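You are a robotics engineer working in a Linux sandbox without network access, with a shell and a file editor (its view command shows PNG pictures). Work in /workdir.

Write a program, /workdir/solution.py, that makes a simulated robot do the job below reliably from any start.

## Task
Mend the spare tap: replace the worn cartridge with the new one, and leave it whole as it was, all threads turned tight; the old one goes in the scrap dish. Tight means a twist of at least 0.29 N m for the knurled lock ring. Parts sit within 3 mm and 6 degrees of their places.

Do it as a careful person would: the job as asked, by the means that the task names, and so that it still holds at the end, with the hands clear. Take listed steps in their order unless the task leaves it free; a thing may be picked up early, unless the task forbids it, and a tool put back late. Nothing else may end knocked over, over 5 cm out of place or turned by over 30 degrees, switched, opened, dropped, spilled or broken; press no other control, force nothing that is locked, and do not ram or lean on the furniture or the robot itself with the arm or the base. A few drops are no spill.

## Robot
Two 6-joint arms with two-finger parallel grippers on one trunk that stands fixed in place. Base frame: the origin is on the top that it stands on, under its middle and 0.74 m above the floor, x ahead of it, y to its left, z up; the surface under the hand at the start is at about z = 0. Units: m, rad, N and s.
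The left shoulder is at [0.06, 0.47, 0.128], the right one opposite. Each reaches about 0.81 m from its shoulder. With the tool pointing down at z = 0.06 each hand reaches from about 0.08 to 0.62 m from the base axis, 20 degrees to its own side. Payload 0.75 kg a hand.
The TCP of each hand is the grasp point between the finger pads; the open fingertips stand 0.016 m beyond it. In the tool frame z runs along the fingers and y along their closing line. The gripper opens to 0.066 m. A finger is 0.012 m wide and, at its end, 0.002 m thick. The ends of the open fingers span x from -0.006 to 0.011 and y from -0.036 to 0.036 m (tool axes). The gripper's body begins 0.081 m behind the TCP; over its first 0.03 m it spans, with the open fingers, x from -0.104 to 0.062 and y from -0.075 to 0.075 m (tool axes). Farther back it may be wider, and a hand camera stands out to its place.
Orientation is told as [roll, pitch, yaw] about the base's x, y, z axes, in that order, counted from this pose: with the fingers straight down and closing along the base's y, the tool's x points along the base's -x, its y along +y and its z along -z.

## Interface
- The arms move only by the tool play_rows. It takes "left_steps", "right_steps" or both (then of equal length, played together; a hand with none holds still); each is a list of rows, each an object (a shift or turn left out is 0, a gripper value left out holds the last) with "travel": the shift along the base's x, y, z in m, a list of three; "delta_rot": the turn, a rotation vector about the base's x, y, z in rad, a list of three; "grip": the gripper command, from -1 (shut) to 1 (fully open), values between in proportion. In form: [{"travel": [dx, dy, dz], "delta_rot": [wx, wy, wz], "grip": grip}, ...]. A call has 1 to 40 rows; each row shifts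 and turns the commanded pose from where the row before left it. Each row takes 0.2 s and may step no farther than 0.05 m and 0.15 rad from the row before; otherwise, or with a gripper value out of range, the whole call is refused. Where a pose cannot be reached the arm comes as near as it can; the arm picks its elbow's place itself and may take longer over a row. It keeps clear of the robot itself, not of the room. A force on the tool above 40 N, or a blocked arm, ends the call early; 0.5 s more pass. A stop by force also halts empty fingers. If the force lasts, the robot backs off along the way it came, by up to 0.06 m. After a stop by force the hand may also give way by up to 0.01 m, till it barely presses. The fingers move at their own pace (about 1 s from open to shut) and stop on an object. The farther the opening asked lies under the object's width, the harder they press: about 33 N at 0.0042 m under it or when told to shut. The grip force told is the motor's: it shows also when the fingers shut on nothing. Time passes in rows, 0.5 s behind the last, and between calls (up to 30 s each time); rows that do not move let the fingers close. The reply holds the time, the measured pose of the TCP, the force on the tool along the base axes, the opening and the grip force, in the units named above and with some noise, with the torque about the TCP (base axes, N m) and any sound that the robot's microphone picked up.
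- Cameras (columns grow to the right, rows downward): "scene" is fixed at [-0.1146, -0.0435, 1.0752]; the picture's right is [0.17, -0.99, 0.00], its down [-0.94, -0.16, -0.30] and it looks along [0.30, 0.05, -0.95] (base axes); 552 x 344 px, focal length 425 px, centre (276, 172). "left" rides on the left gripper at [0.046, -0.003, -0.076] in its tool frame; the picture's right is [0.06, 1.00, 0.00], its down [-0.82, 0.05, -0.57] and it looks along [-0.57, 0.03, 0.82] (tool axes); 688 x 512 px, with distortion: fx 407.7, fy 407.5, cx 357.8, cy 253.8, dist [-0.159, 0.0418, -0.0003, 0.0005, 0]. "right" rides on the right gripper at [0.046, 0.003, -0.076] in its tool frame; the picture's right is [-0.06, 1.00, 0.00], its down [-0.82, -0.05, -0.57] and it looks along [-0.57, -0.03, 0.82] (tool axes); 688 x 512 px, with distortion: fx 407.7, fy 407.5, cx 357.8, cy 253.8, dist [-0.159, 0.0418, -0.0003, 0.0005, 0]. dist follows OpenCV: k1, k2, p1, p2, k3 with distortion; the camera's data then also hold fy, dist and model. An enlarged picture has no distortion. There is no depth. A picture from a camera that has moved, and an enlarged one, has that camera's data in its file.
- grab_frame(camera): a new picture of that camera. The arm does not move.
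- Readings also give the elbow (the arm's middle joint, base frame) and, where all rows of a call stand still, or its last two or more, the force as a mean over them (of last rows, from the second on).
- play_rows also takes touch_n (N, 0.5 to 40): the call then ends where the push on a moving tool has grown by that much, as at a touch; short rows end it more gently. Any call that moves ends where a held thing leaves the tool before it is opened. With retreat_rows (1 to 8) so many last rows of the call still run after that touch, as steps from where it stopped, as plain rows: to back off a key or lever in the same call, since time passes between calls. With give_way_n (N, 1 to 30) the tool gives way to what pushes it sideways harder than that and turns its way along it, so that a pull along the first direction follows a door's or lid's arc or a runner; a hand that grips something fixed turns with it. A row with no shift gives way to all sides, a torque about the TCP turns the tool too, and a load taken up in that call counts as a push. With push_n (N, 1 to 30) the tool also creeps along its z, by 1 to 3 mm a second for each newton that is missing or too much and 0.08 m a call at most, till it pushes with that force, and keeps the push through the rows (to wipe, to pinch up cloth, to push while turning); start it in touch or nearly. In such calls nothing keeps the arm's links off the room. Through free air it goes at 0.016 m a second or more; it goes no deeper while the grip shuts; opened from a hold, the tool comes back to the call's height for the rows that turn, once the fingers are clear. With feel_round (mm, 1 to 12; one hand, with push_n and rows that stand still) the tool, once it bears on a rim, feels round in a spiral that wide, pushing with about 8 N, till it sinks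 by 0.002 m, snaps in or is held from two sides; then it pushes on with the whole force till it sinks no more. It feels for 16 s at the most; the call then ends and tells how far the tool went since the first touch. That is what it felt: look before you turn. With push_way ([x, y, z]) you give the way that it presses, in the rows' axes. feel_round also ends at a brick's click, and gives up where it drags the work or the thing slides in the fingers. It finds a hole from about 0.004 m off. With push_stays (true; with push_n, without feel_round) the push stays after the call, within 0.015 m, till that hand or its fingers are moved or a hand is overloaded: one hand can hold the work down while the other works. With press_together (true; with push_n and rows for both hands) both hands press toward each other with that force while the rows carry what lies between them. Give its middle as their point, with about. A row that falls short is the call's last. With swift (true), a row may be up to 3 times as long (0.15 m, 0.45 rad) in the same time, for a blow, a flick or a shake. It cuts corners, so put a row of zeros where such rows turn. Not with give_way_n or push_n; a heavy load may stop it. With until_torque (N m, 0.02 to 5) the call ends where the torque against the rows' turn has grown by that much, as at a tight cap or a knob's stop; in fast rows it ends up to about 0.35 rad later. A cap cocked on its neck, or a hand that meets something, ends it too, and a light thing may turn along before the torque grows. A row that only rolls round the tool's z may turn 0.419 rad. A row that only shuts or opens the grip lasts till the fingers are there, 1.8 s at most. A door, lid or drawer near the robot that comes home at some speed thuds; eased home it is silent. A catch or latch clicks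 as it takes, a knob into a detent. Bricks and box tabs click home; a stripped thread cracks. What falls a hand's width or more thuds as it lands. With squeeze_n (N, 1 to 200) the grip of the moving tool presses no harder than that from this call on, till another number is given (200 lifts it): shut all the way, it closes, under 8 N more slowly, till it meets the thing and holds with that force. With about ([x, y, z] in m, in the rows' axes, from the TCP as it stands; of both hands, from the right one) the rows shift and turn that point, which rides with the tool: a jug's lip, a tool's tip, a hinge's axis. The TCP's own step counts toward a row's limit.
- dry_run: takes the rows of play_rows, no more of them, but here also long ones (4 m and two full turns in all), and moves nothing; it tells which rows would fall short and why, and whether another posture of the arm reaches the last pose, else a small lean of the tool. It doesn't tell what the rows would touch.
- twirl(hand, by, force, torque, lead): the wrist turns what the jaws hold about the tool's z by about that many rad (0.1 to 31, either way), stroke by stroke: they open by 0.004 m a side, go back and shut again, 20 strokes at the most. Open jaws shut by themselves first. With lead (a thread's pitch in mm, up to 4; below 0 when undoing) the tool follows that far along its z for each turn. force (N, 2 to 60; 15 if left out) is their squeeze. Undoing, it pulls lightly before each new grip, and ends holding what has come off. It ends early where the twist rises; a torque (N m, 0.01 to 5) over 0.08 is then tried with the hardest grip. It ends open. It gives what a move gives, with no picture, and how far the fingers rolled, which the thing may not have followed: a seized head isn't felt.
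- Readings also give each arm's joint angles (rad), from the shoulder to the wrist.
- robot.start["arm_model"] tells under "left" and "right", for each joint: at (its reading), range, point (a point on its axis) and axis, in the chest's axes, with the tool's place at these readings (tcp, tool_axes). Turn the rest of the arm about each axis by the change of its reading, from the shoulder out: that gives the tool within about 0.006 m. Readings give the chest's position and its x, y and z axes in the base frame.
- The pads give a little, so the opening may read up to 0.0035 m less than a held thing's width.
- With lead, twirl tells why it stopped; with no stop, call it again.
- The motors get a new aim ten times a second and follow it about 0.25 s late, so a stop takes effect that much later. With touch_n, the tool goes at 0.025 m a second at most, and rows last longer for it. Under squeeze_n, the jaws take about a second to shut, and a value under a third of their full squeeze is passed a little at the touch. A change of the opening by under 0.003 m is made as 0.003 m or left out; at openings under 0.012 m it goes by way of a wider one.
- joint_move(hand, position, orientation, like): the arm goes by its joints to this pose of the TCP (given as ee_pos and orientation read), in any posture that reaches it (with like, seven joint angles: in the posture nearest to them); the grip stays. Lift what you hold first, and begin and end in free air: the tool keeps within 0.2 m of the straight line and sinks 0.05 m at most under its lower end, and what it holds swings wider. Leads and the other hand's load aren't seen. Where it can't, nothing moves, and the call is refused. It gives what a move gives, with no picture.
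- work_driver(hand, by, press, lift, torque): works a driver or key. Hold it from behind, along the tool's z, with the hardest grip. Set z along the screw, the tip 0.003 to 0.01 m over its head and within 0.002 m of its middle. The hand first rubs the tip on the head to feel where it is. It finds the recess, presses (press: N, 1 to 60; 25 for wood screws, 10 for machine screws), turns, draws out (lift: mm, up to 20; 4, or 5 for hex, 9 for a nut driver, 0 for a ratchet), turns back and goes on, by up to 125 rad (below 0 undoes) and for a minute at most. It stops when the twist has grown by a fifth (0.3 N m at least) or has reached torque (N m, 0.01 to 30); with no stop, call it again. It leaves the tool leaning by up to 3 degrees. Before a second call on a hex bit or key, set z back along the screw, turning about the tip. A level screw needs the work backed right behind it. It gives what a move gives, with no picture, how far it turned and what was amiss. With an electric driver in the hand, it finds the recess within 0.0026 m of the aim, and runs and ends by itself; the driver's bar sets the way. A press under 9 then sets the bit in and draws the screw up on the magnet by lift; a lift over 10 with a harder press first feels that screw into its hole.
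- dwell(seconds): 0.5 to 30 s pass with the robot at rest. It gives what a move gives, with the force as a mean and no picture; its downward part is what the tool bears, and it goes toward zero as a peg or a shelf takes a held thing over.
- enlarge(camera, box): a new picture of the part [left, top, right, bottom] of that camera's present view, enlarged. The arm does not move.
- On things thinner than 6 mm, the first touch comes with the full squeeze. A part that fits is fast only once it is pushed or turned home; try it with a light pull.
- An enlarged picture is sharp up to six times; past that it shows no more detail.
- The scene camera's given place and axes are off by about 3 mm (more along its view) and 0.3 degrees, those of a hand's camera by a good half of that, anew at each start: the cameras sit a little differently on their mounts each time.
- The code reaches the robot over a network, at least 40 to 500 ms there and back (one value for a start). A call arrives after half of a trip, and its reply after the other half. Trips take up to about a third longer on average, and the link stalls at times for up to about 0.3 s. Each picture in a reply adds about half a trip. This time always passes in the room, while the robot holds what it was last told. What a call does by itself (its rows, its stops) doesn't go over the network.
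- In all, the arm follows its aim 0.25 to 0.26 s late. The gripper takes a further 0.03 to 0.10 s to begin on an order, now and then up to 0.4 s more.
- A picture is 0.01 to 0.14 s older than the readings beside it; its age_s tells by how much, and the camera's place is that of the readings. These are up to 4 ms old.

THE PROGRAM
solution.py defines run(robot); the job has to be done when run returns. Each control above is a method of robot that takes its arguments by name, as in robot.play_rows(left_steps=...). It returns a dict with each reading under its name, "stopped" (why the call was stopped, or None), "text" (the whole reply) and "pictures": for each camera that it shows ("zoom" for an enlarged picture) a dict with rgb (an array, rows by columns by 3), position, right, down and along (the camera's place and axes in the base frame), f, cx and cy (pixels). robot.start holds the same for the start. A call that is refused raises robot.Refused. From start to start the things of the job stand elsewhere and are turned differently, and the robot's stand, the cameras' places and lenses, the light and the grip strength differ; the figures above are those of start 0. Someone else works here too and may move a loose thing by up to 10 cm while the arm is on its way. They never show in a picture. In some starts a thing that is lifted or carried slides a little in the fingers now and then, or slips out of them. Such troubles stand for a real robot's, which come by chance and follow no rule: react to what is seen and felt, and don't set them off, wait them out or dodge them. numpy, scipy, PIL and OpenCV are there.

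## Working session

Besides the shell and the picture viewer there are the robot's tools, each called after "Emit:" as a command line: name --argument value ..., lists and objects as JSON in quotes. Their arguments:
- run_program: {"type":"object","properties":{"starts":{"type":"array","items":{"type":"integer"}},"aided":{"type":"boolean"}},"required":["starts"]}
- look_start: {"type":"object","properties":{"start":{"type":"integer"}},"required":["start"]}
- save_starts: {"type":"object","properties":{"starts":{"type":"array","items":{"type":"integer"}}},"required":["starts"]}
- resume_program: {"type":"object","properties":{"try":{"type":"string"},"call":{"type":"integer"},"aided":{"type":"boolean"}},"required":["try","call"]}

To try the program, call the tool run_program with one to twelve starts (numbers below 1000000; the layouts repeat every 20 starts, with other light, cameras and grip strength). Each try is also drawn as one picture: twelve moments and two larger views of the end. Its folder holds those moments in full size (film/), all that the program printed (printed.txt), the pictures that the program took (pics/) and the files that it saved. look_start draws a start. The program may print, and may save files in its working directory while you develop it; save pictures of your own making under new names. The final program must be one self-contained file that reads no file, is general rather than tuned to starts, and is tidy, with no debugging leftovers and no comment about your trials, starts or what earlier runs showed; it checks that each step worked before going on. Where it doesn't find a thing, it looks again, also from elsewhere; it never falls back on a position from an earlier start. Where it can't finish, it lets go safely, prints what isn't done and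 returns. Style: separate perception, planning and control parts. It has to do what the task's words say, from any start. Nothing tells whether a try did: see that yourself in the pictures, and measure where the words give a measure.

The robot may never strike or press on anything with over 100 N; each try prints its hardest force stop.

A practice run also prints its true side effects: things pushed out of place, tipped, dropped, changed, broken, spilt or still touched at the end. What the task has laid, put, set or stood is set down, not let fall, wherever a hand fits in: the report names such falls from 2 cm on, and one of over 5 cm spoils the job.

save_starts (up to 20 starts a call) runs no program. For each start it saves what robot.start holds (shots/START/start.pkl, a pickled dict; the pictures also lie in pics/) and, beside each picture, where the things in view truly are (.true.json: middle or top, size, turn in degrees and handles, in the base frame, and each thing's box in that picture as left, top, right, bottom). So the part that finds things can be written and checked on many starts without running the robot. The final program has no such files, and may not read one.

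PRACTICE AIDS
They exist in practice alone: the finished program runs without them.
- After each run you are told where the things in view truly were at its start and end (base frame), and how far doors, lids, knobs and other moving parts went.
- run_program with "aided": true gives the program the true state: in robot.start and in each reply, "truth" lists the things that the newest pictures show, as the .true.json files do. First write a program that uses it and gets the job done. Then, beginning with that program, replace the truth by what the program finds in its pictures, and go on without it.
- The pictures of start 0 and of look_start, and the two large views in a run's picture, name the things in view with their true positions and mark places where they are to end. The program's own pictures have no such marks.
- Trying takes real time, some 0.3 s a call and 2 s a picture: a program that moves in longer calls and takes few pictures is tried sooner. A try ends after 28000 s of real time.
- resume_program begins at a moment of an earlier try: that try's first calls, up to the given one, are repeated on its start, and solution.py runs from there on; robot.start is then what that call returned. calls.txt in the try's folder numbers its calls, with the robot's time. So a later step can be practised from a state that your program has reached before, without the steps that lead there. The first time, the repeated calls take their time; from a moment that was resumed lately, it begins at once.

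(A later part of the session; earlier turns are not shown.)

View /workdir/pics/z1.png

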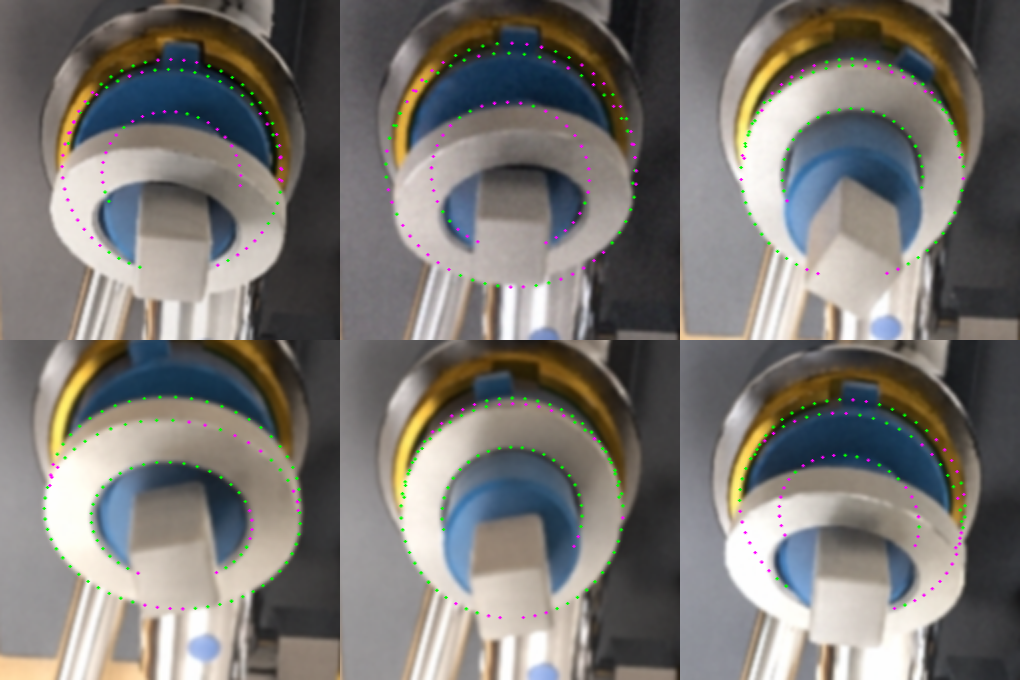

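```bash
cd /workdir && OMP_NUM_THREADS=1 python3 dev/w7.py "[((18.7, 5), (11.7, 5), (18.7, 0)),((18.7, 5), (11.8, 5), (18.7, 0.5)),((18.7, 4.8), (11.8, 5), (18.7, 0.4)),((18.7, 4.5), (11.8, 5), (18.7, 0.5)),((18.8, 4.5), (11.8, 5), (18.8, 0.5)),((18.6, 5), (11.8, 5), (18.8, 0.5)),((18.7, 5), (11.9, 5), (18.7, 0))]" > /tmp/a.txt & OMP_NUM_THREADS=1 python3 dev/w7.py "[((18.7, 5), (11.8, 5), (11.3,4.5),(18.7, 0)),((18.7, 5), (11.8, 5), (11.3,0.5),(18.7, 0)),((18.7, 4.6), (11.8, 5), (11.3,0.5),(18.7, 0.4)),((18.7, 4.8), (11.7, 4.9), (11.4,0.4),(18.7, 0.3)),((18.7, 5), (11.8, 5), (11.5,0),(18.7, 0))]"; wait; cat /tmp/a.txt
```

```text
((18.7, 5), (11.8, 5), (11.3, 4.5), (18.7, 0))
   tap 50 share [0.77 0.78 0.81 0.88] err [-0.24 -0.37  0.08  0.06] sd [0.33 0.67 0.07]
   peg 38 share [0.63 0.66 0.76 0.88] err [ 0.13  0.31 -1.02  0.12] sd [0.31 0.5  0.07]
   held 35 share [0.74 0.76 0.8  0.89] err [-0.25  0.13  0.96  2.64] sd [0.39 0.45 0.31]
   bad 5 share [0.39 0.39 0.45 0.47] err [ -0.19   1.11 -11.77   0.04] sd [0.55 2.67 5.81]
((18.7, 5), (11.8, 5), (11.3, 0.5), (18.7, 0))
   tap 50 share [0.77 0.78 0.81 0.88] err [-0.24 -0.37  0.08  0.06] sd [0.33 0.67 0.07]
   peg 38 share [0.63 0.66 0.76 0.88] err [ 0.13  0.31 -1.02  0.12] sd [0.31 0.5  0.07]
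   held 35 share [0.74 0.76 0.8  0.89] err [-0.25  0.13  0.96  2.64] sd [0.39 0.45 0.31]
   bad 5 share [0.39 0.39 0.45 0.47] err [ -0.19   1.11 -11.77   0.04] sd [0.55 2.67 5.81]
((18.7, 4.6), (11.8, 5), (11.3, 0.5), (18.7, 0.4))
   tap 50 share [0.75 0.76 0.81 0.85] err [-0.22 -0.41  0.13  0.08] sd [0.32 0.66 0.06]
   peg 38 share [0.64 0.68 0.79 0.89] err [ 0.13  0.23 -1.    0.12] sd [0.31 0.49 0.07]
   held 35 share [0.61 0.69 0.78 0.88] err [-0.24  0.2   1.2   2.13] sd [0.39 0.45 0.31]
   bad 5 share [0.4  0.4  0.43 0.47] err [ -0.47   1.1  -11.76   0.04] sd [1.16 2.59 5.82]
((18.7, 4.8), (11.7, 4.9), (11.4, 0.4), (18.7, 0.3))
   tap 50 share [0.74 0.76 0.81 0.86] err [-0.22 -0.35  0.13  0.09] sd [0.32 0.66 0.06]
   peg 38 share [0.64 0.67 0.8  0.92] err [ 0.14  0.24 -1.01  0.13] sd [0.31 0.49 0.06]
   held 35 share [0.69 0.72 0.79 0.86] err [-0.26  0.3   1.41  2.76] sd [0.37 0.45 0.35]
   bad 5 share [0.43 0.43 0.44 0.45] err [ -0.4    1.13 -11.77   0.04] sd [1.17 2.62 5.83]
((18.7, 5), (11.8, 5), (11.5, 0), (18.7, 0))
   tap 50 share [0.77 0.78 0.81 0.88] err [-0.24 -0.37  0.08  0.06] sd [0.33 0.67 0.07]
   peg 38 share [0.63 0.66 0.76 0.88] err [ 0.13  0.31 -1.02  0.12] sd [0.31 0.5  0.07]
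   held 35 share [0.74 0.76 0.8  0.89] err [-0.25  0.13  0.96  2.64] sd [0.39 0.45 0.31]
   bad 5 share [0.39 0.39 0.45 0.47] err [ -0.19   1.11 -11.77   0.04] sd [0.55 2.67 5.81]
((18.7, 5), (11.7, 5), (18.7, 0))
   tap 50 share [0.75 0.77 0.81 0.89] err [-0.23 -0.32  0.09  0.08] sd [0.33 0.67 0.07]
   peg 38 share [0.63 0.66 0.8  0.91] err [ 0.13  0.28 -1.02  0.12] sd [0.31 0.5  0.06]
   held 35 share [0.69 0.72 0.78 0.86] err [-0.26  0.15  1.02  2.58] sd [0.38 0.44 0.36]
   bad 5 share [0.4  0.4  0.45 0.46] err [ -0.11   1.09 -11.78   0.05] sd [0.96 2.66 5.82]
((18.7, 5), (11.8, 5), (18.7, 0.5))
   tap 50 share [0.76 0.78 0.81 0.87] err [-0.24 -0.35  0.09  0.05] sd [0.33 0.67 0.07]
   peg 38 share [0.63 0.67 0.76 0.87] err [ 0.13  0.34 -1.01  0.12] sd [0.31 0.5  0.06]
   held 35 share [0.71 0.74 0.8  0.86] err [-0.26  0.3   1.19  2.84] sd [0.39 0.45 0.33]
   bad 5 share [0.4  0.4  0.45 0.49] err [ -0.09   1.06 -11.77   0.04] sd [1.01 2.73 5.78]
((18.7, 4.8), (11.8, 5), (18.7, 0.4))
   tap 50 share [0.75 0.77 0.81 0.87] err [-0.23 -0.38  0.13  0.07] sd [0.33 0.66 0.07]
   peg 38 share [0.64 0.67 0.76 0.89] err [ 0.13  0.28 -1.01  0.12] sd [0.31 0.49 0.06]
   held 35 share [0.67 0.72 0.81 0.87] err [-0.25  0.25  1.22  2.59] sd [0.39 0.45 0.32]
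   bad 5 share [0.38 0.38 0.44 0.51] err [ -0.4    1.03 -11.78   0.04] sd [1.23 2.74 5.8 ]
((18.7, 4.5), (11.8, 5), (18.7, 0.5))
   tap 50 share [0.75 0.75 0.8  0.85] err [-0.22 -0.43  0.14  0.08] sd [0.32 0.66 0.07]
   peg 38 share [0.63 0.67 0.77 0.89] err [ 0.14  0.21 -1.    0.12] sd [0.31 0.49 0.07]
   held 35 share [0.64 0.68 0.76 0.85] err [-0.24  0.19  1.16  1.63] sd [0.39 0.45 0.29]
   bad 5 share [0.41 0.41 0.45 0.48] err [ -0.5    1.14 -11.77   0.06] sd [1.15 2.55 5.82]
((18.8, 4.5), (11.8, 5), (18.8, 0.5))
   tap 50 share [0.77 0.79 0.82 0.87] err [-0.23 -0.45  0.07  0.08] sd [0.32 0.66 0.07]
   peg 38 share [0.66 0.69 0.8  0.88] err [ 0.14  0.19 -1.02  0.14] sd [0.31 0.49 0.07]
   held 35 share [0.65 0.69 0.75 0.87] err [-0.24  0.1   1.03  2.02] sd [0.39 0.45 0.29]
   bad 5 share [0.38 0.38 0.45 0.46] err [ -0.39   1.03 -11.77   0.05] sd [1.17 2.59 5.83]
((18.6, 5), (11.8, 5), (18.8, 0.5))
   tap 50 share [0.67 0.72 0.78 0.85] err [-0.24 -0.4   0.14  0.09] sd [0.32 0.68 0.07]
   peg 38 share [0.62 0.65 0.74 0.85] err [ 0.12  0.29 -1.01  0.07] sd [0.31 0.49 0.06]
   held 35 share [0.74 0.76 0.82 0.89] err [-0.25  0.11  0.94  2.12] sd [0.39 0.46 0.31]
   bad 5 share [0.39 0.39 0.47 0.49] err [ -0.3    1.1  -11.78   0.04] sd [1.08 2.87 5.79]
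((18.7, 5), (11.9, 5), (18.7, 0))
   tap 50 share [0.75 0.76 0.8  0.85] err [-0.24 -0.42  0.06  0.04] sd [0.33 0.67 0.07]
   peg 38 share [0.63 0.66 0.76 0.82] err [ 0.12  0.35 -1.01  0.1 ] sd [0.31 0.49 0.07]
   held 35 share [0.74 0.77 0.81 0.9 ] err [-0.23  0.04  0.72  2.43] sd [0.39 0.45 0.31]
   bad 5 share [0.41 0.41 0.44 0.46] err [  0.05   1.13 -11.78   0.05] sd [0.66 2.65 5.81]
```

```bash
cd /workdir && cat src/*.py | cmp - solution.py && cmp solution.py final_v2.py && echo same && wc -l src/*.py && cat src/50_job.py
```

```text
same
   140 src/00_head.py
    93 src/10_model.py
   195 src/20_camera.py
   220 src/21_bench.py
   328 src/22_shape.py
    57 src/23_parts.py
    87 src/30_calib.py
   367 src/35_plan.py
   148 src/40_arm.py
   107 src/41_hand.py
   475 src/50_job.py
    14 src/90_run.py
  2231 total
# =============================================================================
# Control: handling the parts
# =============================================================================

class Worker:
    """Finds, takes, carries and fits parts, and keeps track of where they are."""

    def __init__(self, link, left, right):
        self.link, self.left, self.right = link, left, right
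        self.places = {part: upright(part.seat * UP) for part in (*RESTS, WORN)}
        self.stand, self.surroundings, self.picture = ORIGIN, Surroundings(), None
        self.seats = {}      # each part's place in the stand's frame, as it was seen before it came off
        self.fast = {LOCK, *SNAPS}    # the parts that are snapped home or turned tight
        self.mishaps = []    # the poses that a tool was sent to when something went wrong
        self.overview = []   # pictures of the bench from both its ends
        self.tugged = False  # whether something was drawn off the tap since the cartridge was seen in its slots

    def other(self, hand):
        return self.right if hand is self.left else self.left

    def planner(self):
        fixtures = [(TAP_SHAPE, self.stand), (WALL_SHAPE, self.stand), *((PEG_SHAPE, upright(peg)) for peg in PEGS)]
        held = [hand.grip.part for hand in (self.left, self.right) if hand.grip]
        lost = [part for part in (*RESTS, WORN, NEW) if part not in self.places and part not in held]
        return Planner(self.surroundings, fixtures, self.places, lost, self.mishaps)

    # ---- looking

    def things(self, but=None):
        """The shapes and poses of what may hide something."""
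        held = [(hand.grip.part, hand.pose @ hand.grip.hold) for hand in (self.left, self.right) if hand.grip]
        known = [(part.shape, pose) for part, pose in [*self.places.items(), *held] if part is not but]
        return [(TAP_SHAPE, self.stand)] + known

    def note(self, part, pose):
        self.places[part] = upright(pose.p, pose.yaw * bool(part.shape.period)) if stands(pose) else pose

    def look(self, hand):
        """A hand's picture; what sits on the tap follows the stand to where that is seen."""
        self.picture = hand.look(self.things())
        shift, self.stand = hand.calibration.stand @ self.stand.inverse(), hand.calibration.stand
        for part, place in self.places.items():
            if on_tap(place):
                self.note(part, shift @ place)
        return self.picture

    def watch(self, hand, but=None):
        """A hand's picture, in which it also looks whether the loose things around have been moved."""
        picture = self.look(hand)
        for part, place in self.places.items():
            near = level_distance(place.p, hand.pose.p) < 2 * Planner.NUDGE
            if near and hand.fitted and not on_tap(hand.pose) and not on_tap(place) and part is not but:
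                others = self.things(but=part)
                if find_near(picture, part.shape, place, others).share < 0.5:
                    moved = find_standing(picture, part.shape, place.p, Planner.NUDGE, others)
                    if moved.merit(0.8) > 0.65:
                        self.note(part, moved.pose)
        return picture

    def spot(self, part, picture):
        """Looks for a part where it should be, and else for it standing anywhere; tells whether it was found."""
        others, sighting = self.things(but=part), Sighting()
        if part in self.places:
            sighting = find_near(picture, part.shape, self.places.pop(part), others)
        if sighting.share < 0.6:
            elsewhere = find_standing(picture, part.shape, picture.pose.apply(150 * MM * UP), 200 * MM, others)
            if elsewhere.merit(0.7) >= max(0.6, sighting.share + 0.08):
                sighting = elsewhere
            elif sighting.share < 0.42:
                return False
        self.note(part, sighting.pose)
        return True

    def search(self, hand, part):
        """Looks for a lost part from one place after another, till the pictures agree on where and how it lies."""
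        pictures, poses, sighting, enough = [], [], Sighting(), min(0.62 + 0.04 * len(self.mishaps), 0.75)
        pins = [self.stand.apply(part.seat * UP), *(RESTS[ring] for ring in (LIMIT, WASHER) if part in (LIMIT, WASHER))]
        nearest_first = sorted(lookouts(hand), key=lambda pose: np.linalg.norm(pose.p - hand.pose.p))
        for looker, pose in [*((hand, pose) for pose in nearest_first),
                             *((self.other(hand), pose) for pose in lookouts(self.other(hand)))]:
            if sighting.merit(1.7) >= enough and ground_under(sighting.pose.p) > 0:
                break    # off the board, the leaflet's edges may pass for a part till all the pictures are in
            if looker.can_be_at(pose):
                self.travel(looker, pose, opening=None if looker.grip else FULL_OPENING)
                picture = self.look(looker)
                if looker.fitted:
                    pictures.append(picture)
                    sighting = find_fallen(pictures, part.shape, poses, pins, self.things(), self.surroundings)
        if sighting.merit(1.7) < 0.5:
            raise Failure(f"the {part} is not to be found")
        self.note(part, sighting.pose)

    def hand_for(self, part):
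        """The hand that holds a part or can take it."""
        usual = self.right if part in (WORN, NEW) else self.left
        hands = usual, self.other(usual)
        if not any(hand.grip for hand in hands):
            if part not in self.places:
                self.search(usual, part)
            hands = (hand for hand in hands if self.planner().best_grip(hand, part, self.places[part]))
            return next(hands, usual)
        return next(hand for hand in hands if hand.grip)

    def approach(self, hand, part):
        """Brings the open hand over a part and looks at it; gives the grip to take it with, if there is one."""
        def hover_for(grip):
            place = self.places[part]
            return self.planner().way_out(grip.tool_for(place) if grip else tool_pose(place.p, hand.facing))[-1]

        def distance(pose):
            return hand.pose.distance_to(pose, 30 * MM, 0.2)

        for _ in range(6):
            grip = self.planner().best_grip(hand, part, self.places[part])
            hover, opening = hover_for(grip), (grip or part).opening
            if max(distance(hover), abs(hand.arm.opening - opening)) > 5 * MM:
                self.travel(hand, hover, opening=opening)
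            if not self.spot(part, self.watch(hand, but=part)):
                raise Setback(f"the {part} is not where it should be")
            planner = self.planner()
            allowed = not grip or planner.allows(hand, grip, self.places[part], planner.relief(but=part))
            if allowed and distance(hover_for(grip)) < 6 * MM:
                return grip
        raise Setback(f"the {part} does not stay where it is seen")

    def update_hold(self, hand, picture):
        part, hold = hand.grip.part, hand.grip.hold
        sighting = find_held(picture, part.shape, hand.pose, hold, self.things(but=part))
        if sighting.share >= 0.5:
            slide = hold.twist_to(hand.pose.inverse() @ sighting.pose)
            within_noise = np.linalg.norm(slide[:3]) < 2.5 * MM and np.linalg.norm(slide[3:5]) < 3 * DEG
            hand.grip = replace(hand.grip, hold=hold.moved(slide * (0.5 if within_noise else 1.0)))

    # ---- moving

    @staticmethod
    def check_width(hand, part):
        if abs(hand.arm.opening - (hand.grip or part).width) > 4 * MM:
            hand.grip = None
            raise Setback(f"the {part} is not in the fingers")

    def travel(self, hand, goal, **options):
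        """Goes through the free air to goal, when the other hand has made way."""
        other = self.other(hand)
        if abs(other.pose.p[1]) < 260 * MM:
            other.move(*self.planner().route(other, lookouts(other)[0]))
        hand.move(*self.planner().route(hand, goal), **options)
        if hand.grip:
            self.check_width(hand, hand.grip.part)

    def rise(self, hand, start=None, **options):
        """Goes into the free air from where it is or should be: up with a part, else back along the fingers."""
        planner, start = self.planner(), start or hand.pose
        self.tugged |= bool(hand.grip and on_tap(start))
        way = [planner.above(start, hand.grip)] if hand.grip else planner.way_out(start)
        hand.move(next(filter(hand.can_be_at, reversed(way)), way[-1]), speed=10 * MM, **options)
        hand.arm.regain_aim()

    def back_off(self, hand):
        with contextlib.suppress(Setback):
            if hand.grip:
                self.check_width(hand, hand.grip.part)
        with contextlib.suppress(Setback):
            self.rise(hand, opening=None if hand.grip else min(hand.arm.opening + 18 * MM, FULL_OPENING), free=False)

    @staticmethod
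    def come_down(hand, grasp, opening):
        """Puts the open fingers round a part."""
        def left():
            return (grasp.p - hand.pose.p) @ grasp.R[:, 2]

        hand.settle(grasp.shifted(-left() * grasp.R[:, 2]), within=2 * MM)
        hand.move(grasp, speed=8 * MM, opening=opening)
        if left() > 3 * MM:
            hand.move(grasp, speed=4 * MM, free=False)
        if left() > 3 * MM:
            raise Setback("the fingers do not get round the part")
        hand.settle(grasp)

    def pull(self, hand, forces):
        """Pulls straight up, harder and harder; tells whether the hand came up."""
        start = hand.pose
        for force in forces:
            hand.move(start.shifted(4 * MM * UP), speed=4 * MM, free=False, push=force * UP)
            if hand.pose.p[2] > start.p[2] + 2.5 * MM:
                return True
        return False

    def pick(self, hand, grip):
        part, place = grip.part, self.places[grip.part]
        grasp = grip.tool_for(place)
        if on_tap(place):
            self.seats.setdefault(part, hand.calibration.stand.inverse() @ place)
        if on_tap(place) and part is LOCK and place.p[2] < LOCK.seat + THREAD_LENGTH + 3 * MM:
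            self.unscrew(hand)
            grasp = tool_pose(np.r_[place.p[:2], hand.pose.p[2]], hand.pose.yaw)
        else:
            self.come_down(hand, grasp, grip.opening)
            hand.arm.shut(part.squeeze)
        self.fast.discard(part)
        hold = hand.pose.inverse() @ self.places[part]
        hand.grip = replace(grip, hold=hold.shifted((grip.hold.p - hold.p) * [0, 1, 0]), doubt=0.0)
        self.check_width(hand, part)
        del self.places[part]
        if on_tap(place) and not self.pull(hand, (0, 6, 11, 16, 21)):
            self.places[part], hand.grip = place, None
            raise Setback(f"the {part} does not come off")
        self.rise(hand, grasp, free=False)
        self.check_width(hand, part)

    def put(self, hand, wanted):
        """Sets the carried part down in the pose that wanted gives, or else where it can be taken better."""
        part = hand.grip.part
        for attempt in range(6):
            planner = self.planner()
            target = planner.placing(hand, wanted())
            release = hand.grip.tool_for(target)
            hover = planner.above(release, hand.grip)
            if attempt and hand.pose.distance_to(hover, 50 * MM, 0.3) < 5 * MM:
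                break
            self.travel(hand, hover)
            self.update_hold(hand, self.watch(hand))
        else:
            raise Setback(f"the {part} does not lie still in the fingers")
        in_tap, guided = on_tap(target), on_tap(target) or on_peg(target)
        entry = release.shifted((part.entry - target.p[2] if in_tap else 12 * MM) * UP)
        hand.settle(hover, within=2 * MM)
        hand.move(entry, speed=8 * MM)
        self.check_width(hand, part)
        hand.settle(entry, within=0.7 * MM if in_tap else 1.2 * MM)
        self.link.sounds = ""
        left = hand.lower(release.shifted(-MM * UP), mm(1.5, 3) if guided else ())
        self.check_width(hand, part)
        if left > (7 if guided else 15) * MM:
            hand.grip = replace(hand.grip, misfits=hand.grip.misfits + 1)
            raise Setback(f"the {part} does not go down")
        if in_tap and part is not LOCK:
            hand.move(release.shifted(-MM * UP), free=False, push=-5 * UP)
        self.listen(part)
        self.note(part, target if stands(target) else settled(part.shape, target))
        opening, hand.grip = hand.grip.opening, None
        self.rise(hand, opening=opening)
        if not stands(self.places[part]):
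            del self.places[part]

    def transfer(self, hand, part, wanted, arrived):
        """Tells whether a part is seen to have arrived; if not, it is taken toward its wanted pose."""
        if not hand.grip:
            grip = self.approach(hand, part)
            if arrived(self.places[part]):
                return True
            if not grip:
                raise Failure(f"the {part} lies where the fingers cannot get at it")
            self.pick(hand, grip)
        self.put(hand, wanted)
        return False

    # ---- fastening

    def unscrew(self, hand):
        """Undoes the lock ring stroke by stroke, and ends holding it."""
        start = tool_pose(self.places[LOCK].p + LOCK.hold * UP, STROKE_FROM)
        gap = max(self.places[LOCK].p[2] - LOCK.seat - 1.5 * MM, 0)
        hand.move(start.raised_to(hand.pose.p[2]))
        self.come_down(hand, start, LOCK.opening)
        for _ in range(10):
            hand.arm.shut(LOCK.squeeze)
            self.check_width(hand, LOCK)
            turned = self.run_up(hand)
            self.check_width(hand, LOCK)
            if turned:
                self.fast.discard(LOCK)
            gap += STROKE / (2 * np.pi) * THREAD_PITCH
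            if LOCK not in self.fast and (gap > THREAD_LENGTH or not turned) and self.pull(hand, (0, 5, 10)):
                self.places[LOCK] = upright(hand.pose.p - LOCK.hold * UP)
                return
            if not turned:
                raise Setback("the lock ring does not turn")
            hand.arm.roll(-STROKE, opening=LOCK.opening)
            hand.settle(start.raised_to(LOCK.seat + LOCK.hold + min(gap, THREAD_LENGTH)))
        raise Failure("the lock ring does not come off its thread")

    @staticmethod
    def run_up(hand):
        """One stroke up the thread, which begins slowly; tells whether the ring yielded."""
        hand.arm.roll(STROKE / 5, SLOW_ROLL)
        if hand.arm.stopped or hand.arm.twist < -SEATED:
            return False
        hand.arm.roll(STROKE * 4 / 5, until_torque=TIGHT)
        return not hand.arm.stopped

    def screw(self, hand):
        """Turns the lock ring down its thread till it seats, and tightens it."""
        seated = tool_pose(self.places[LOCK].p, STROKE_FROM + STROKE).raised_to(LOCK.seat + LOCK.hold)
        gap = np.clip(self.places[LOCK].p[2] - LOCK.seat, 0, THREAD_LENGTH)
        hand.move(seated.raised_to(hand.pose.p[2]))
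        self.come_down(hand, seated.shifted(gap * UP), LOCK.opening)
        for _ in range(8):
            hand.arm.shut(LOCK.squeeze)
            self.check_width(hand, LOCK)
            if self.run_down(hand):
                self.tighten(hand)
                break
            gap = max(gap - STROKE / (2 * np.pi) * THREAD_PITCH, 0)
            hand.arm.roll(STROKE, opening=LOCK.opening)
            hand.settle(seated.shifted(gap * UP))
        self.places[LOCK] = upright(seated.p + (gap - LOCK.hold) * UP)
        self.rise(hand, opening=LOCK.opening)

    @staticmethod
    def run_down(hand):
        """One stroke down the thread, in pieces; tells whether it met the seat."""
        for piece, share in enumerate((0.04, 0.24, 0.24, 0.24, 0.24)):
            hand.arm.roll(-STROKE * share, SLOW_ROLL, **{"until_torque": SEATED} if piece else {})
            if hand.arm.stopped or hand.arm.twist > SEATED:
                return True
        return False

    def tighten(self, hand):
        """Turns on by small steps; the fingers may slide over the knurl before they bite."""
        twists = []
        for _ in range(24):
            hand.arm.roll(-1.5 * DEG)
            twists.append(hand.arm.twist)
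            if twists[-1] >= TIGHT + 0.08 or (len(twists) >= 4 and max(twists[-3:]) < FREE):
                break
        if max(twists[-12:]) >= TIGHT and twists[-1] >= FREE:
            print(f"The lock ring is tight: the wrist read {max(twists[-12:]):.2f} N m.")
            self.fast.add(LOCK)

    def snap(self, hand, part):
        """Presses on a part's top with the fingertips till it is heard to snap home."""
        place = self.places[part]
        top = part.seat + SNAPS[part][1] + FINGER_REACH
        touch = tool_pose(np.r_[place.p[:2], top], hand.pose.yaw)
        hand.move(touch.shifted(6 * MM * UP), speed=8 * MM, opening=SNAPS[part][0])
        hand.settle(touch.shifted(6 * MM * UP))
        for force in (16, 21, 26):
            hand.move(touch, speed=4 * MM, free=False, push=-force * UP)
            if self.listen(part):
                break
        hand.move(touch.shifted(6 * MM * UP), speed=4 * MM, free=False)
        self.rise(hand)

    def listen(self, part):
        """Notes and tells whether a part has snapped home since the sounds were cleared."""
        if "snap" in self.link.sounds:
            self.fast.add(part)
        return part in self.fast


# =============================================================================
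# The job
# =============================================================================

class Job(Worker):
    """The steps of the repair. Each tells whether it is seen to be done, and else works toward that."""

    def get_ready(self, hand, *parts):
        """Calibrates a hand from the end of the board inward, and finds parts and the leaflet on the way."""
        for pose in lookouts(hand)[:2]:
            self.travel(hand, pose)
            picture = self.look(hand)
            if hand.fitted:
                self.overview.append(picture)
                self.surroundings = find_leaflet(self.overview)
            for part in parts:
                if part not in self.places:
                    self.spot(part, picture)
        for part in parts:
            if part not in self.places:
                self.search(hand, part)
        return hand.fitted

    def take_off(self, part):
        hand = self.hand_for(part)
        rest = upright(RESTS[part] if hand is self.left else SPARE_SPOTS[0] * [1, -1, 1])
        return self.transfer(hand, part, lambda: rest, lambda place: stands(place) and abs(place.p[1]) > 135 * MM)

    def scrap(self, part):
        def in_dish():
            if DISH in self.places and level_distance(hand.pose.p, self.places[DISH].p) < 35 * MM:
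                self.spot(DISH, self.picture)
            if DISH not in self.places:
                self.search(hand, DISH)
            self.places[DISH] = self.places[DISH].raised_to(ground_under(self.places[DISH].p))
            return upright(self.places[DISH].p + DISH_FLOOR * UP)

        def arrived(place):
            return level_distance(place.apply(part.shape.middle), in_dish().p) < 28 * MM

        hand = self.hand_for(part)
        return self.transfer(hand, part, in_dish, arrived)

    def fit(self, part):
        def seat(above):
            seen = self.seats[WORN if part is NEW else part]
            keyed = seen.yaw - wrap(seen.yaw, np.pi / 2)    # the lugs and the square stem allow only quarter turns
            return hand.calibration.stand @ upright(np.r_[seen.p[:2], part.seat + above], keyed)

        if self.tugged and part in (WASHER, LOCK):
            self.check_cartridge(part)
        hand = self.hand_for(part)
        loose = THREAD_LENGTH if part is LOCK and part not in self.fast else 0.0
        if not self.transfer(hand, part, lambda: seat(loose), lambda place: is_at(part, place, seat(0), loose)):
            return False
        if part is NEW:
            self.tugged = False
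        if part in self.fast or part not in (LOCK, *SNAPS):
            return True
        if part is LOCK:
            self.screw(hand)
        else:
            self.snap(hand, part)
        return False

    def check_cartridge(self, ring):
        """A ring that is drawn off again may lift the cartridge out of its slots, so that is laid bare and seen to."""
        beneath = [WASHER] if ring is LOCK else []
        for part in (ring, *beneath):
            self.do(self.take_off, part)
        for part in (NEW, *beneath):
            self.do(self.fit, part)

    def withdraw(self):
        """Sets down what a hand may still hold, and takes both hands away."""
        for hand in sorted((self.left, self.right), key=lambda hand: not hand.grip):
            if hand.grip:
                self.put(hand, lambda: upright(SPARE_SPOTS[0] * [1, hand.sign, 1]))
            self.travel(hand, lookouts(hand)[0], opening=FULL_OPENING)
        return True

    def steps(self):
        """What is to be done, each with its method and that method's arguments."""
        return [("find the new cartridge and the dish", self.get_ready, self.right, NEW, DISH),
                ("find the tap", self.get_ready, self.left),
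                *((f"take off the {part}", self.take_off, part) for part in RESTS),
                ("put the worn cartridge in the scrap dish", self.scrap, WORN),
                ("fit the new cartridge", self.fit, NEW),
                *((f"put back the {part}", self.fit, part) for part in reversed(RESTS)),
                ("take the hands away", self.withdraw)]

    def do(self, step, *arguments):
        self.mishaps = []
        for _ in range(16):
            try:
                if step(*arguments):
                    return
            except Setback as setback:
                print(f"Trying again: {setback}.")
                hand = self.left if self.link.side == "left" else self.right
                self.mishaps.append(hand.goal)
                self.back_off(hand)
        raise Failure("it went wrong again and again")


def find_hands(link):
    """Finds the bench with the scene camera, if need be with the arms out of its way."""
    arms = Arm(link, "left"), Arm(link, "right")
    bench = find_bench(Picture(link.state["pictures"]["scene"]))
    for x, y in ((0.3, 0.4), (0.2, 0.3)):
        if bench is None:
            for arm, sign in zip(arms, (1, -1)):
                arm.jump(tool_pose((x, sign * y, 0.3), -sign * np.pi / 2))
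        for camera in ("scene", "right", "left"):
            bench = bench or find_bench(link.picture(camera))
    if bench is None:
        raise Failure("the tap's board is not to be seen")
    hands = [Hand(arm, bench) for arm in arms]
    for hand in hands:
        ready = bench @ lookouts(hand)[0].raised_to(0.24)
        hand.arm.jump(tool_pose(ready.p, ready.yaw))
    return hands
```

```bash
cd /workdir && cat src/23_parts.py && cat dev/harness.py && cat dev/mk.sh && cat dev/t9.py
```

```text
def lathe(*outline):
    """The solids of a turned body, from points (radius, height) of its outline in mm."""
    return [Solid((0, 0, low), (0, 0, high), r, s) for (r, low), (s, high) in zip(outline, outline[1:]) if high > low]


def ring_of(radius, height):
    return Edges.circle(radius * MM, height * MM, 8).points


def square(half, height, gap=0.0):
    """The four sides of a level square, each short of the corners by gap."""
    return [mm((half, gap - half, height), (half, half - gap, height)) @ spin.T for spin in spins(2 * np.pi, np.pi / 2)]


def cartridge_shape(**colours):
    lug = mm((17.6, -3, 29), (20.4, -3, 29), (20.4, 3, 29), (17.6, 3, 29))
    lugs = [lug[i:i + 2] @ turn(side * np.pi / 2 * UP).T for i in range(3) for side in (1, -1)]
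    return Shape(lathe((17.5, 0), (17.5, 34.2), (10.6, 34.2), (10.6, 54.4), (5, 54.4), (5, 74.7)),
                 mm((17.5, 34.2), (10.6, 54.4), (17.5, 0), (10.7, 35)),
                 square(5, 74.7) + [mm((x, y, 55), (x, y, 74.7)) for x in (-5, 5) for y in (-5, 5)] + lugs,
                 period=np.pi, rests=((FOOT, 12), (SIDE, 15)), **colours)


FOOT, SIDE, HEAD = (0, 0, -1), (1, 0, 0), (0, 0, 1)
HANDLE_SHAPE = Shape(lathe((22, 0), (22, 10), (20.5, 19.5), (18.3, 23.3))
                     + [Solid((-21, y, 17.5), (-88.5, y, 28.3), 4.2, 3.3) for y in (-6.3, 0, 6.3)],
                     rims=mm((18.85, 23.2)), low_rims=mm((21.3, 0)),
                     lines=[*mm(((-22, -7.5, 21.6), (-86, -7.5, 31.6)), ((-22, 7.5, 21.6), (-86, 7.5, 31.6)),
                                ((-88.2, -8, 31.6), (-88.2, 8, 31.6))), *square(5.2, 0)],
                     dots={"red": mm(-6.2, 4, 24.8), "blue": mm(-6.2, -4, 24.8)}, period=2 * np.pi,
                     rests=((FOOT, 38), ((-0.13, 0.95, 0.29), 16), ((-0.13, -0.95, 0.29), 16), (HEAD, 30)))
DOME_SHAPE = Shape(lathe((29, 0), (29.6, 37.1), (27, 40)), mm((27, 40), (9, 40), (29.6, 37.1)),
                   low_rims=mm((29, 0), (25.7, 0)), mouth=25.7 * MM,
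                   paint=("grey", np.vstack([ring_of(18, 34), ring_of(18, 6)])),
                   rests=((FOOT, 30), (SIDE, 18), (HEAD, 25)))
LOCK_SHAPE = Shape(lathe((26, 0), (26, 19.5), (24.85, 21)), mm((24.85, 21), (11.2, 21), (26, -0.3)),
                   low_rims=mm((23.8, 0)), mouth=23.8 * MM, paint=("yellow", ring_of(22, 12)),
                   rests=((FOOT, 40), (SIDE, 8), (HEAD, 35)))
LIMIT_SHAPE = Shape(lathe((16, 0), (16, 9)), mm((15.85, 9), (11.8, 9), (16.1, 0.2)), low_rims=mm((11.8, 0)),
                    paint=("red", ring_of(13.8, 6)), rests=((FOOT, 45), (SIDE, 1)))
WASHER_SHAPE = Shape(lathe((18.5, 0), (18.5, 5)), mm((18.5, 5), (11.8, 5), (18.6, 0)), low_rims=mm((11.8, 0)),
                     paint=("grey", ring_of(15, 4)), rests=((FOOT, 45),))
WORN_SHAPE = cartridge_shape(paint=("olive", ring_of(14, 30)))
NEW_SHAPE = cartridge_shape(paint=("blue", ring_of(14, 30)),
                            lugs=mm(*itertools.product((-2, 0, 2), (-19.7, -19, 19, 19.7), [28.5])))
DISH_SHAPE = Shape([Solid((0, 0, 0), (0, 0, 3), 40)], lines=square(47.6, 25, 10) + square(45.5, 24.4, 10),
                   bulk=square(47, 25, 5) + square(44.5, 25),
                   paint=("yellow", np.vstack([ring_of(30, 4), *square(43, 15, 20)])), period=np.pi / 2)
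TAP_SHAPE = Shape(lathe((31, 16), (31, 108.5), (23, 108.5), (23, 119.5))
                  + [Solid((13, -95, 66), (13, 95, 66), 22), Solid((0, 0, 38), (-38, -168, 38), 13)]
                  + [Solid((13, y, 66), (56, y, 66), 21) for y in (-75, 75)]
                  + [Solid((56, y, 66), (64, y, 66), 30) for y in (-75, 75)])
WALL_SHAPE = Shape([Solid((67.3, -109.5, 106), (67.3, 109.5, 106), 2.7)])
PEG_SHAPE = Shape([Solid((0, 0, 9), (0, 0, 28), 9), Solid((0, -18, 13), (0, 18, 13), 4.5)])
PEGS = mm((45, 215, 0), (45, 285, 0))


# ---- development only
import pickle, os, time
np.set_printoptions(precision=1,suppress=True,linewidth=200)
TN={'handle':'tap handle','cover dome':'cover dome','heat limit ring':'heat limit ring','lock ring':'knurled lock ring','thrust ring':'thrust ring','worn cartridge':'worn cartridge','new cartridge':'new cartridge','scrap dish':'scrap dish'}
S6=np.r_[[1000]*3,[57.3]*3]
class Spy:
    def __init__(s,robot,n0=0):
        s.robot=robot; s.start=robot.start; s.log=[]; s.n=n0; s.truth={}; s.fresh=set(); s.t=0
        s.take(robot.start)
    def take(s,r):
        if r.get('pictures'): s.fresh=set()
        for t in r.get('truth',[]):
            if 'size' in t and 'centre' in t:
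                o=s.truth.get(t['name']); s.truth[t['name']]=t; s.fresh.add(t['name'])
                if o and t['name'] in('tap stand','tap parts board','scrap dish','tap leaflet','washing basket') and (np.linalg.norm(np.subtract(o['centre'],t['centre']))>0.0015 or o['yaw']!=t['yaw']): print('  MOVED',s.n,t['name'],np.subtract(t['centre'],o['centre'])*1000,t['yaw']-o['yaw'])
    def __getattr__(s,name):
        f=getattr(s.robot,name)
        if name=='Refused': return f
        def g(**kw):
            r=f(**kw); s.n+=1; s.t=r.get('t',s.t)
            d={k:v for k,v in r.items() if k!='pictures'}
            d['pictures']={c:{k:v for k,v in p.items() if k!='rgb'} for c,p in r.get('pictures',{}).items()}
            s.log.append((s.n,name,kw,d)); s.take(r)
            if r.get('stopped'): print('  !',s.n,r['stopped'][:150])
            if r.get('heard'): print('  ~',s.n,r['heard'])
            for k in r:
                if 'short' in k or 'reach' in k or 'leant' in k: print('  SHORT',s.n,k,str(r[k])[:200])
            return r
        return g
def P(pose): return f"{pose.p*1000} yaw {np.degrees(pose.yaw):.1f} tilt {np.degrees(pose.R[:2,2])}"
def show(h,tag=''):
    a=h.arm; print('   ',SPY.n,tag,P(h.pose),'F',np.round(a.reading('wrist_force')),'T',a.twist,'w %.1f'%(a.opening*1000),a.reading('finger_force'))
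def truth_of(part):
    t=SPY.truth.get(TN[part.name])
    if t is None or t['name'] not in SPY.fresh: return None,0
    c=np.array(t['centre'])-TRUE0; yaw=np.radians(t['yaw']+90)
    if part is HANDLE: return upright([c[0]+0.033*np.cos(yaw),c[1]+0.033*np.sin(yaw),c[2]-0.0158],yaw),t['tilt']
    return upright([c[0],c[1],c[2]-t['size'][2]/2],yaw),t['tilt']
def versus(part,pose):
    t,tilt=truth_of(part)
    if t is None: return ''
    if pose is None: return f'TRUE {P(t)[:-12]} tilt {tilt}'
    d=t.twist_to(pose)*S6
    return f"err {d[:3]}"+(f" {np.degrees(wrap(pose.yaw-t.yaw,part.shape.period)):.1f}" if part.shape.period else f" (yaw {np.degrees(t.yaw):.0f})")+(f' truetilt {tilt}' if tilt>1 else '')
def around(owner,name):
    def deco(fn):
        if owner is None: old=globals()[name]; globals()[name]=lambda *a,**k: fn(old,*a,**k)
        else: old=getattr(owner,name); setattr(owner,name,lambda *a,**k: fn(old,*a,**k))
    return deco
BYSHAPE={p.shape:p for p in (HANDLE,DOME,LIMIT,LOCK,WASHER,WORN,NEW,DISH)}
LAST={}
@around(None,'fit_camera')
def _(f,*a):
    r=f(*a); LAST['fit']=r; return r
@around(Hand,'look')
def _(f,h,things):
    pre=h.pose; pic=f(h,things); r=LAST['fit']; d=pre.twist_to(h.pose)*S6; LAST['pic']=pic; LAST['mount']=(flat(h.mount),h.arm.opening,h.arm.side)
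    print(f"  look {SPY.n} {h.arm.side[0]} at {np.round(h.pose.p*1000).astype(int)} {'' if h.fitted else 'NOFIT '}{r.inliers} {r.share:.2f} inn {d[:3]} st {h.calibration.state[18:]*[1000,1000,57]}"+('' if h.mount else ' NOMOUNT')); return pic
def _finder(name):
    @around(None,name)
    def _(f,picture,shape,*a):
        t0=time.process_time(); s=f(picture,shape,*a); p=BYSHAPE[shape]; extra=''
        if name=='find_held' and s.pose is not None: extra=f" slide {a[1].twist_to(a[0].inverse()@s.pose)*S6}"
        import sys as _s; w=_s._getframe(2).f_code.co_name=='watch'
        if not(w and s.merit(0.8)<0.4): print(f"    {'W' if w else ''}{name[5:]} {p} {s.share:.2f} {s.views*100:.0f} {'' if s.pose is None else s.pose.p*1000} {versus(p,s.pose)}{extra}"+(f' {time.process_time()-t0:.0f}s' if time.process_time()-t0>1 else '')); LAST['s']=s
        if HOOK: HOOK(name,picture,shape,a,s)
        if name=='find_fallen': picture=picture[-1]; a=a[1:]
        CASES.append(dict(n=SPY.n,kind=name,part=p.name,cam=(picture.pose.p,picture.pose.R),mount=LAST.get('mount'),args=flat(a),found=flat(s.pose),share=s.share,views=s.views,truth=SPY.truth.get(TN[p.name]) if TN[p.name] in SPY.fresh else None,origin=TRUE0))
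        return s
HOOK=None; CASES=[]
@around(None,'find_leaflet')
def _(f,pics):
    r=f(pics); print(f'    leaflet {len(pics)} {r.x*1000:.0f} {r.y*1000:.0f} {np.degrees(r.yaw):.0f} {r.reach*1000:.0f}'); return r
@around(Job,'check_cartridge')
def _(f,j,ring):
    print('CHECK CARTRIDGE',ring,SPY.n); f(j,ring); print('CHECKED',SPY.n)
def flat(a):
    if isinstance(a,Pose): return ('pose',a.p,a.R)
    if isinstance(a,Shape): return ('shape',BYSHAPE[a].name if a in BYSHAPE else 'tap')
    if isinstance(a,Surroundings): return ('sur',a.x,a.y,a.yaw,a.reach)
    if isinstance(a,(list,tuple)): return [flat(x) for x in a]
    return a
for _n in ('find_near','find_standing','find_held','find_fallen'): _finder(_n)
@around(Hand,'lower')
def _(f,h,goal,*a):
    n=SPY.n; r=f(h,goal,*a); print(f"    lower {r<0.003} calls {n}-{SPY.n} miss {goal.twist_to(h.pose)*S6} F {np.round(h.arm.reading('wrist_force'))}"); return r
@around(Worker,'pull')
def _(f,w,h,forces):
    n=SPY.n; r=f(w,h,forces); print(f"    pull {r} x{SPY.n-n} w {h.arm.opening*1000:.1f} grip {h.arm.reading('finger_force')}"); return r
@around(Arm,'roll')
def _(f,a,angle,*b,**k):
    q=a.q[5]; f(a,angle,*b,**k)
    if k.get('opening') is None: print(f" [{SPY.n}: {np.degrees(a.q[5]-q):.0f} T{a.twist} w{a.opening*1000:.1f}]",end='')
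    else: print()
@around(Arm,'follow')
def _(f,a,path,**k):
    f(a,path,**k)
    if k.get('push') is not None and k['push'][2]<-10: print(f"    push {SPY.n} {k['push'][2]} F {np.round(a.reading('wrist_force'))} miss {(a.pose.p-a.chain.forward(path[-1])[0].p)*1000}")
def TP(t):
    d=-t.R[2]; return f"{np.round(t.p*1000).astype(int)} yaw {np.degrees(t.yaw):.0f} pitch {np.degrees(np.arctan2(d[0],d[2])):.0f} roll {np.degrees(np.arcsin(d[1])):.0f}"
@around(Worker,'pick')
def _(f,w,h,g):
    print(f"  {'ODD' if g.cost>=USUAL else ''}pick {SPY.n} {h.arm.side[0]} {g.part} w{g.width*1000:.0f} cost {g.cost:.0f} {TP(g.tool_for(w.places[g.part]))}"); f(w,h,g)
@around(Planner,'placing')
def _(f,pl,h,wanted):
    t0=time.process_time(); r=f(pl,h,wanted); odd=np.linalg.norm(r.p-wanted.p)>1e-6
    print(f"  {'ODD' if odd else ''}placing {SPY.n} {TP(h.grip.tool_for(r))} tilt {np.degrees(r.tilt):.0f} {time.process_time()-t0:.1f}s"); return r
class _Pk(pickle.Pickler):
    def persistent_id(s,o):
        if isinstance(o,Spy): return 'spy'
        if isinstance(o,Part): return 'p:'+o.name
        if isinstance(o,type) and globals().get(o.__name__) is o and o.__module__==Pose.__module__: return 'c:'+o.__name__
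class _Un(pickle.Unpickler):
    def persistent_load(s,i): return SPY if i=='spy' else globals()[i[2:]] if i[0]=='c' else {p.name:p for p in BYSHAPE.values()}[i[2:]]
def checkpoint(obj,name):
    obj.link.state['pictures']={}; obj=copy.copy(obj); obj.picture=None
    with open(f'cp_{name}.pkl','wb') as f: _Pk(f).dump((SPY.n,obj,TRUE0,SPY.truth))
def restore(path):
    global TRUE0
    SPY.n,obj,TRUE0,SPY.truth=_Un(open(path,'rb')).load()
    return obj
def do_steps(job,first=0,last=99):
    for i,(name,*step) in enumerate(job.steps()):
        if first<=i<last:
            if SAVE: checkpoint(job,i)
            print(f'== {i} {name} (call {SPY.n}, t {SPY.t:.0f})'); job.do(*step)
    print(f'== DONE (call {SPY.n}, t {SPY.t:.0f})')
    for k in TN.values():
        t=SPY.truth.get(k)
        if t: print('   end',k,(np.array(t['centre'])-TRUE0)*1000,t['yaw'],t['tilt'],np.array(t['foot_top_z'])*1000)
SAVE=True
def begin(robot):
    global SPY,TRUE0
    SPY=Spy(robot); TRUE0=np.zeros(3)
    if 'cover dome' in SPY.truth: TRUE0=np.array(SPY.truth['cover dome']['centre'])*[1,1,0]
    elif 'tap handle' in SPY.truth: TRUE0=np.array(SPY.truth['tap handle']['centre'])*[1,1,0]+[0.033,0,0]
    return SPY
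def run(robot):
    import sys,traceback; sys.stdout=open('notes.txt','w',buffering=1)
    begin(robot); pickle.dump({k:v for k,v in robot.start.items() if k!='pictures'},open('start.pkl','wb'))
    try: main(SPY)
    except Exception: print(traceback.format_exc())
    finally: pickle.dump(SPY.log,open('log.pkl','wb')); pickle.dump(CASES,open('cases.pkl','wb'))
#!/bin/bash
cd /workdir; cat src/[0-8]*.py dev/harness.py dev/$1 > solution.py
MODE={}
@around(Worker,'put')
def _(f,w,h,wanted):
    part=h.grip.part
    if part is NEW and MODE.pop('edge',0):
        w.travel(h,tool_pose(mm(92,-200,125),-np.pi/2)); h.arm.play([{'grip':0.3}]); h.arm.play([{}]*8); print('DROP at edge',SPY.n)
        w.check_width(h,part)
    if part is NEW and MODE.get('askew'):
        old=Hand.lower; Hand.lower=lambda h,goal,wr: old(h,goal,())
        try: return f(w,h,lambda: wanted().turned(MODE['askew']*DEG))
        finally: Hand.lower=old
    if part is MODE.get('misfit'):
        del MODE['misfit']; old=Hand.lower; Hand.lower=lambda h,goal,wr: old(h,goal,wr)+0.02
        try: return f(w,h,wanted)
        finally: Hand.lower=old
    return f(w,h,wanted)
@around(Job,'fit')
def _(f,j,part):
    r=f(j,part)
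    if part is NEW and MODE.get('askew') and NEW in j.places and on_tap(j.places[NEW]):
        print('ASKEW left',SPY.n); del MODE['askew']; j.places[NEW]=upright(j.places[NEW].p); j.tugged=False; return True
    return r
def main(robot):
    link=Link(robot); job=Job(link,*find_hands(link))
    L=np.array(SPY.truth['tap leaflet']['centre'][:2]) if 'tap leaflet' in SPY.truth else np.zeros(2)
    for key,mode in {(0.442,0.011):dict(askew=16,misfit=WASHER),(0.439,-0.011):dict(askew=-25,misfit=LOCK),(0.442,0.073):dict(edge=1),(0.444,-0.041):dict(edge=1)}.items():
        if np.linalg.norm(L-key)<0.004: MODE.update(mode)
    print('MODE',MODE)
    do_steps(job)
```

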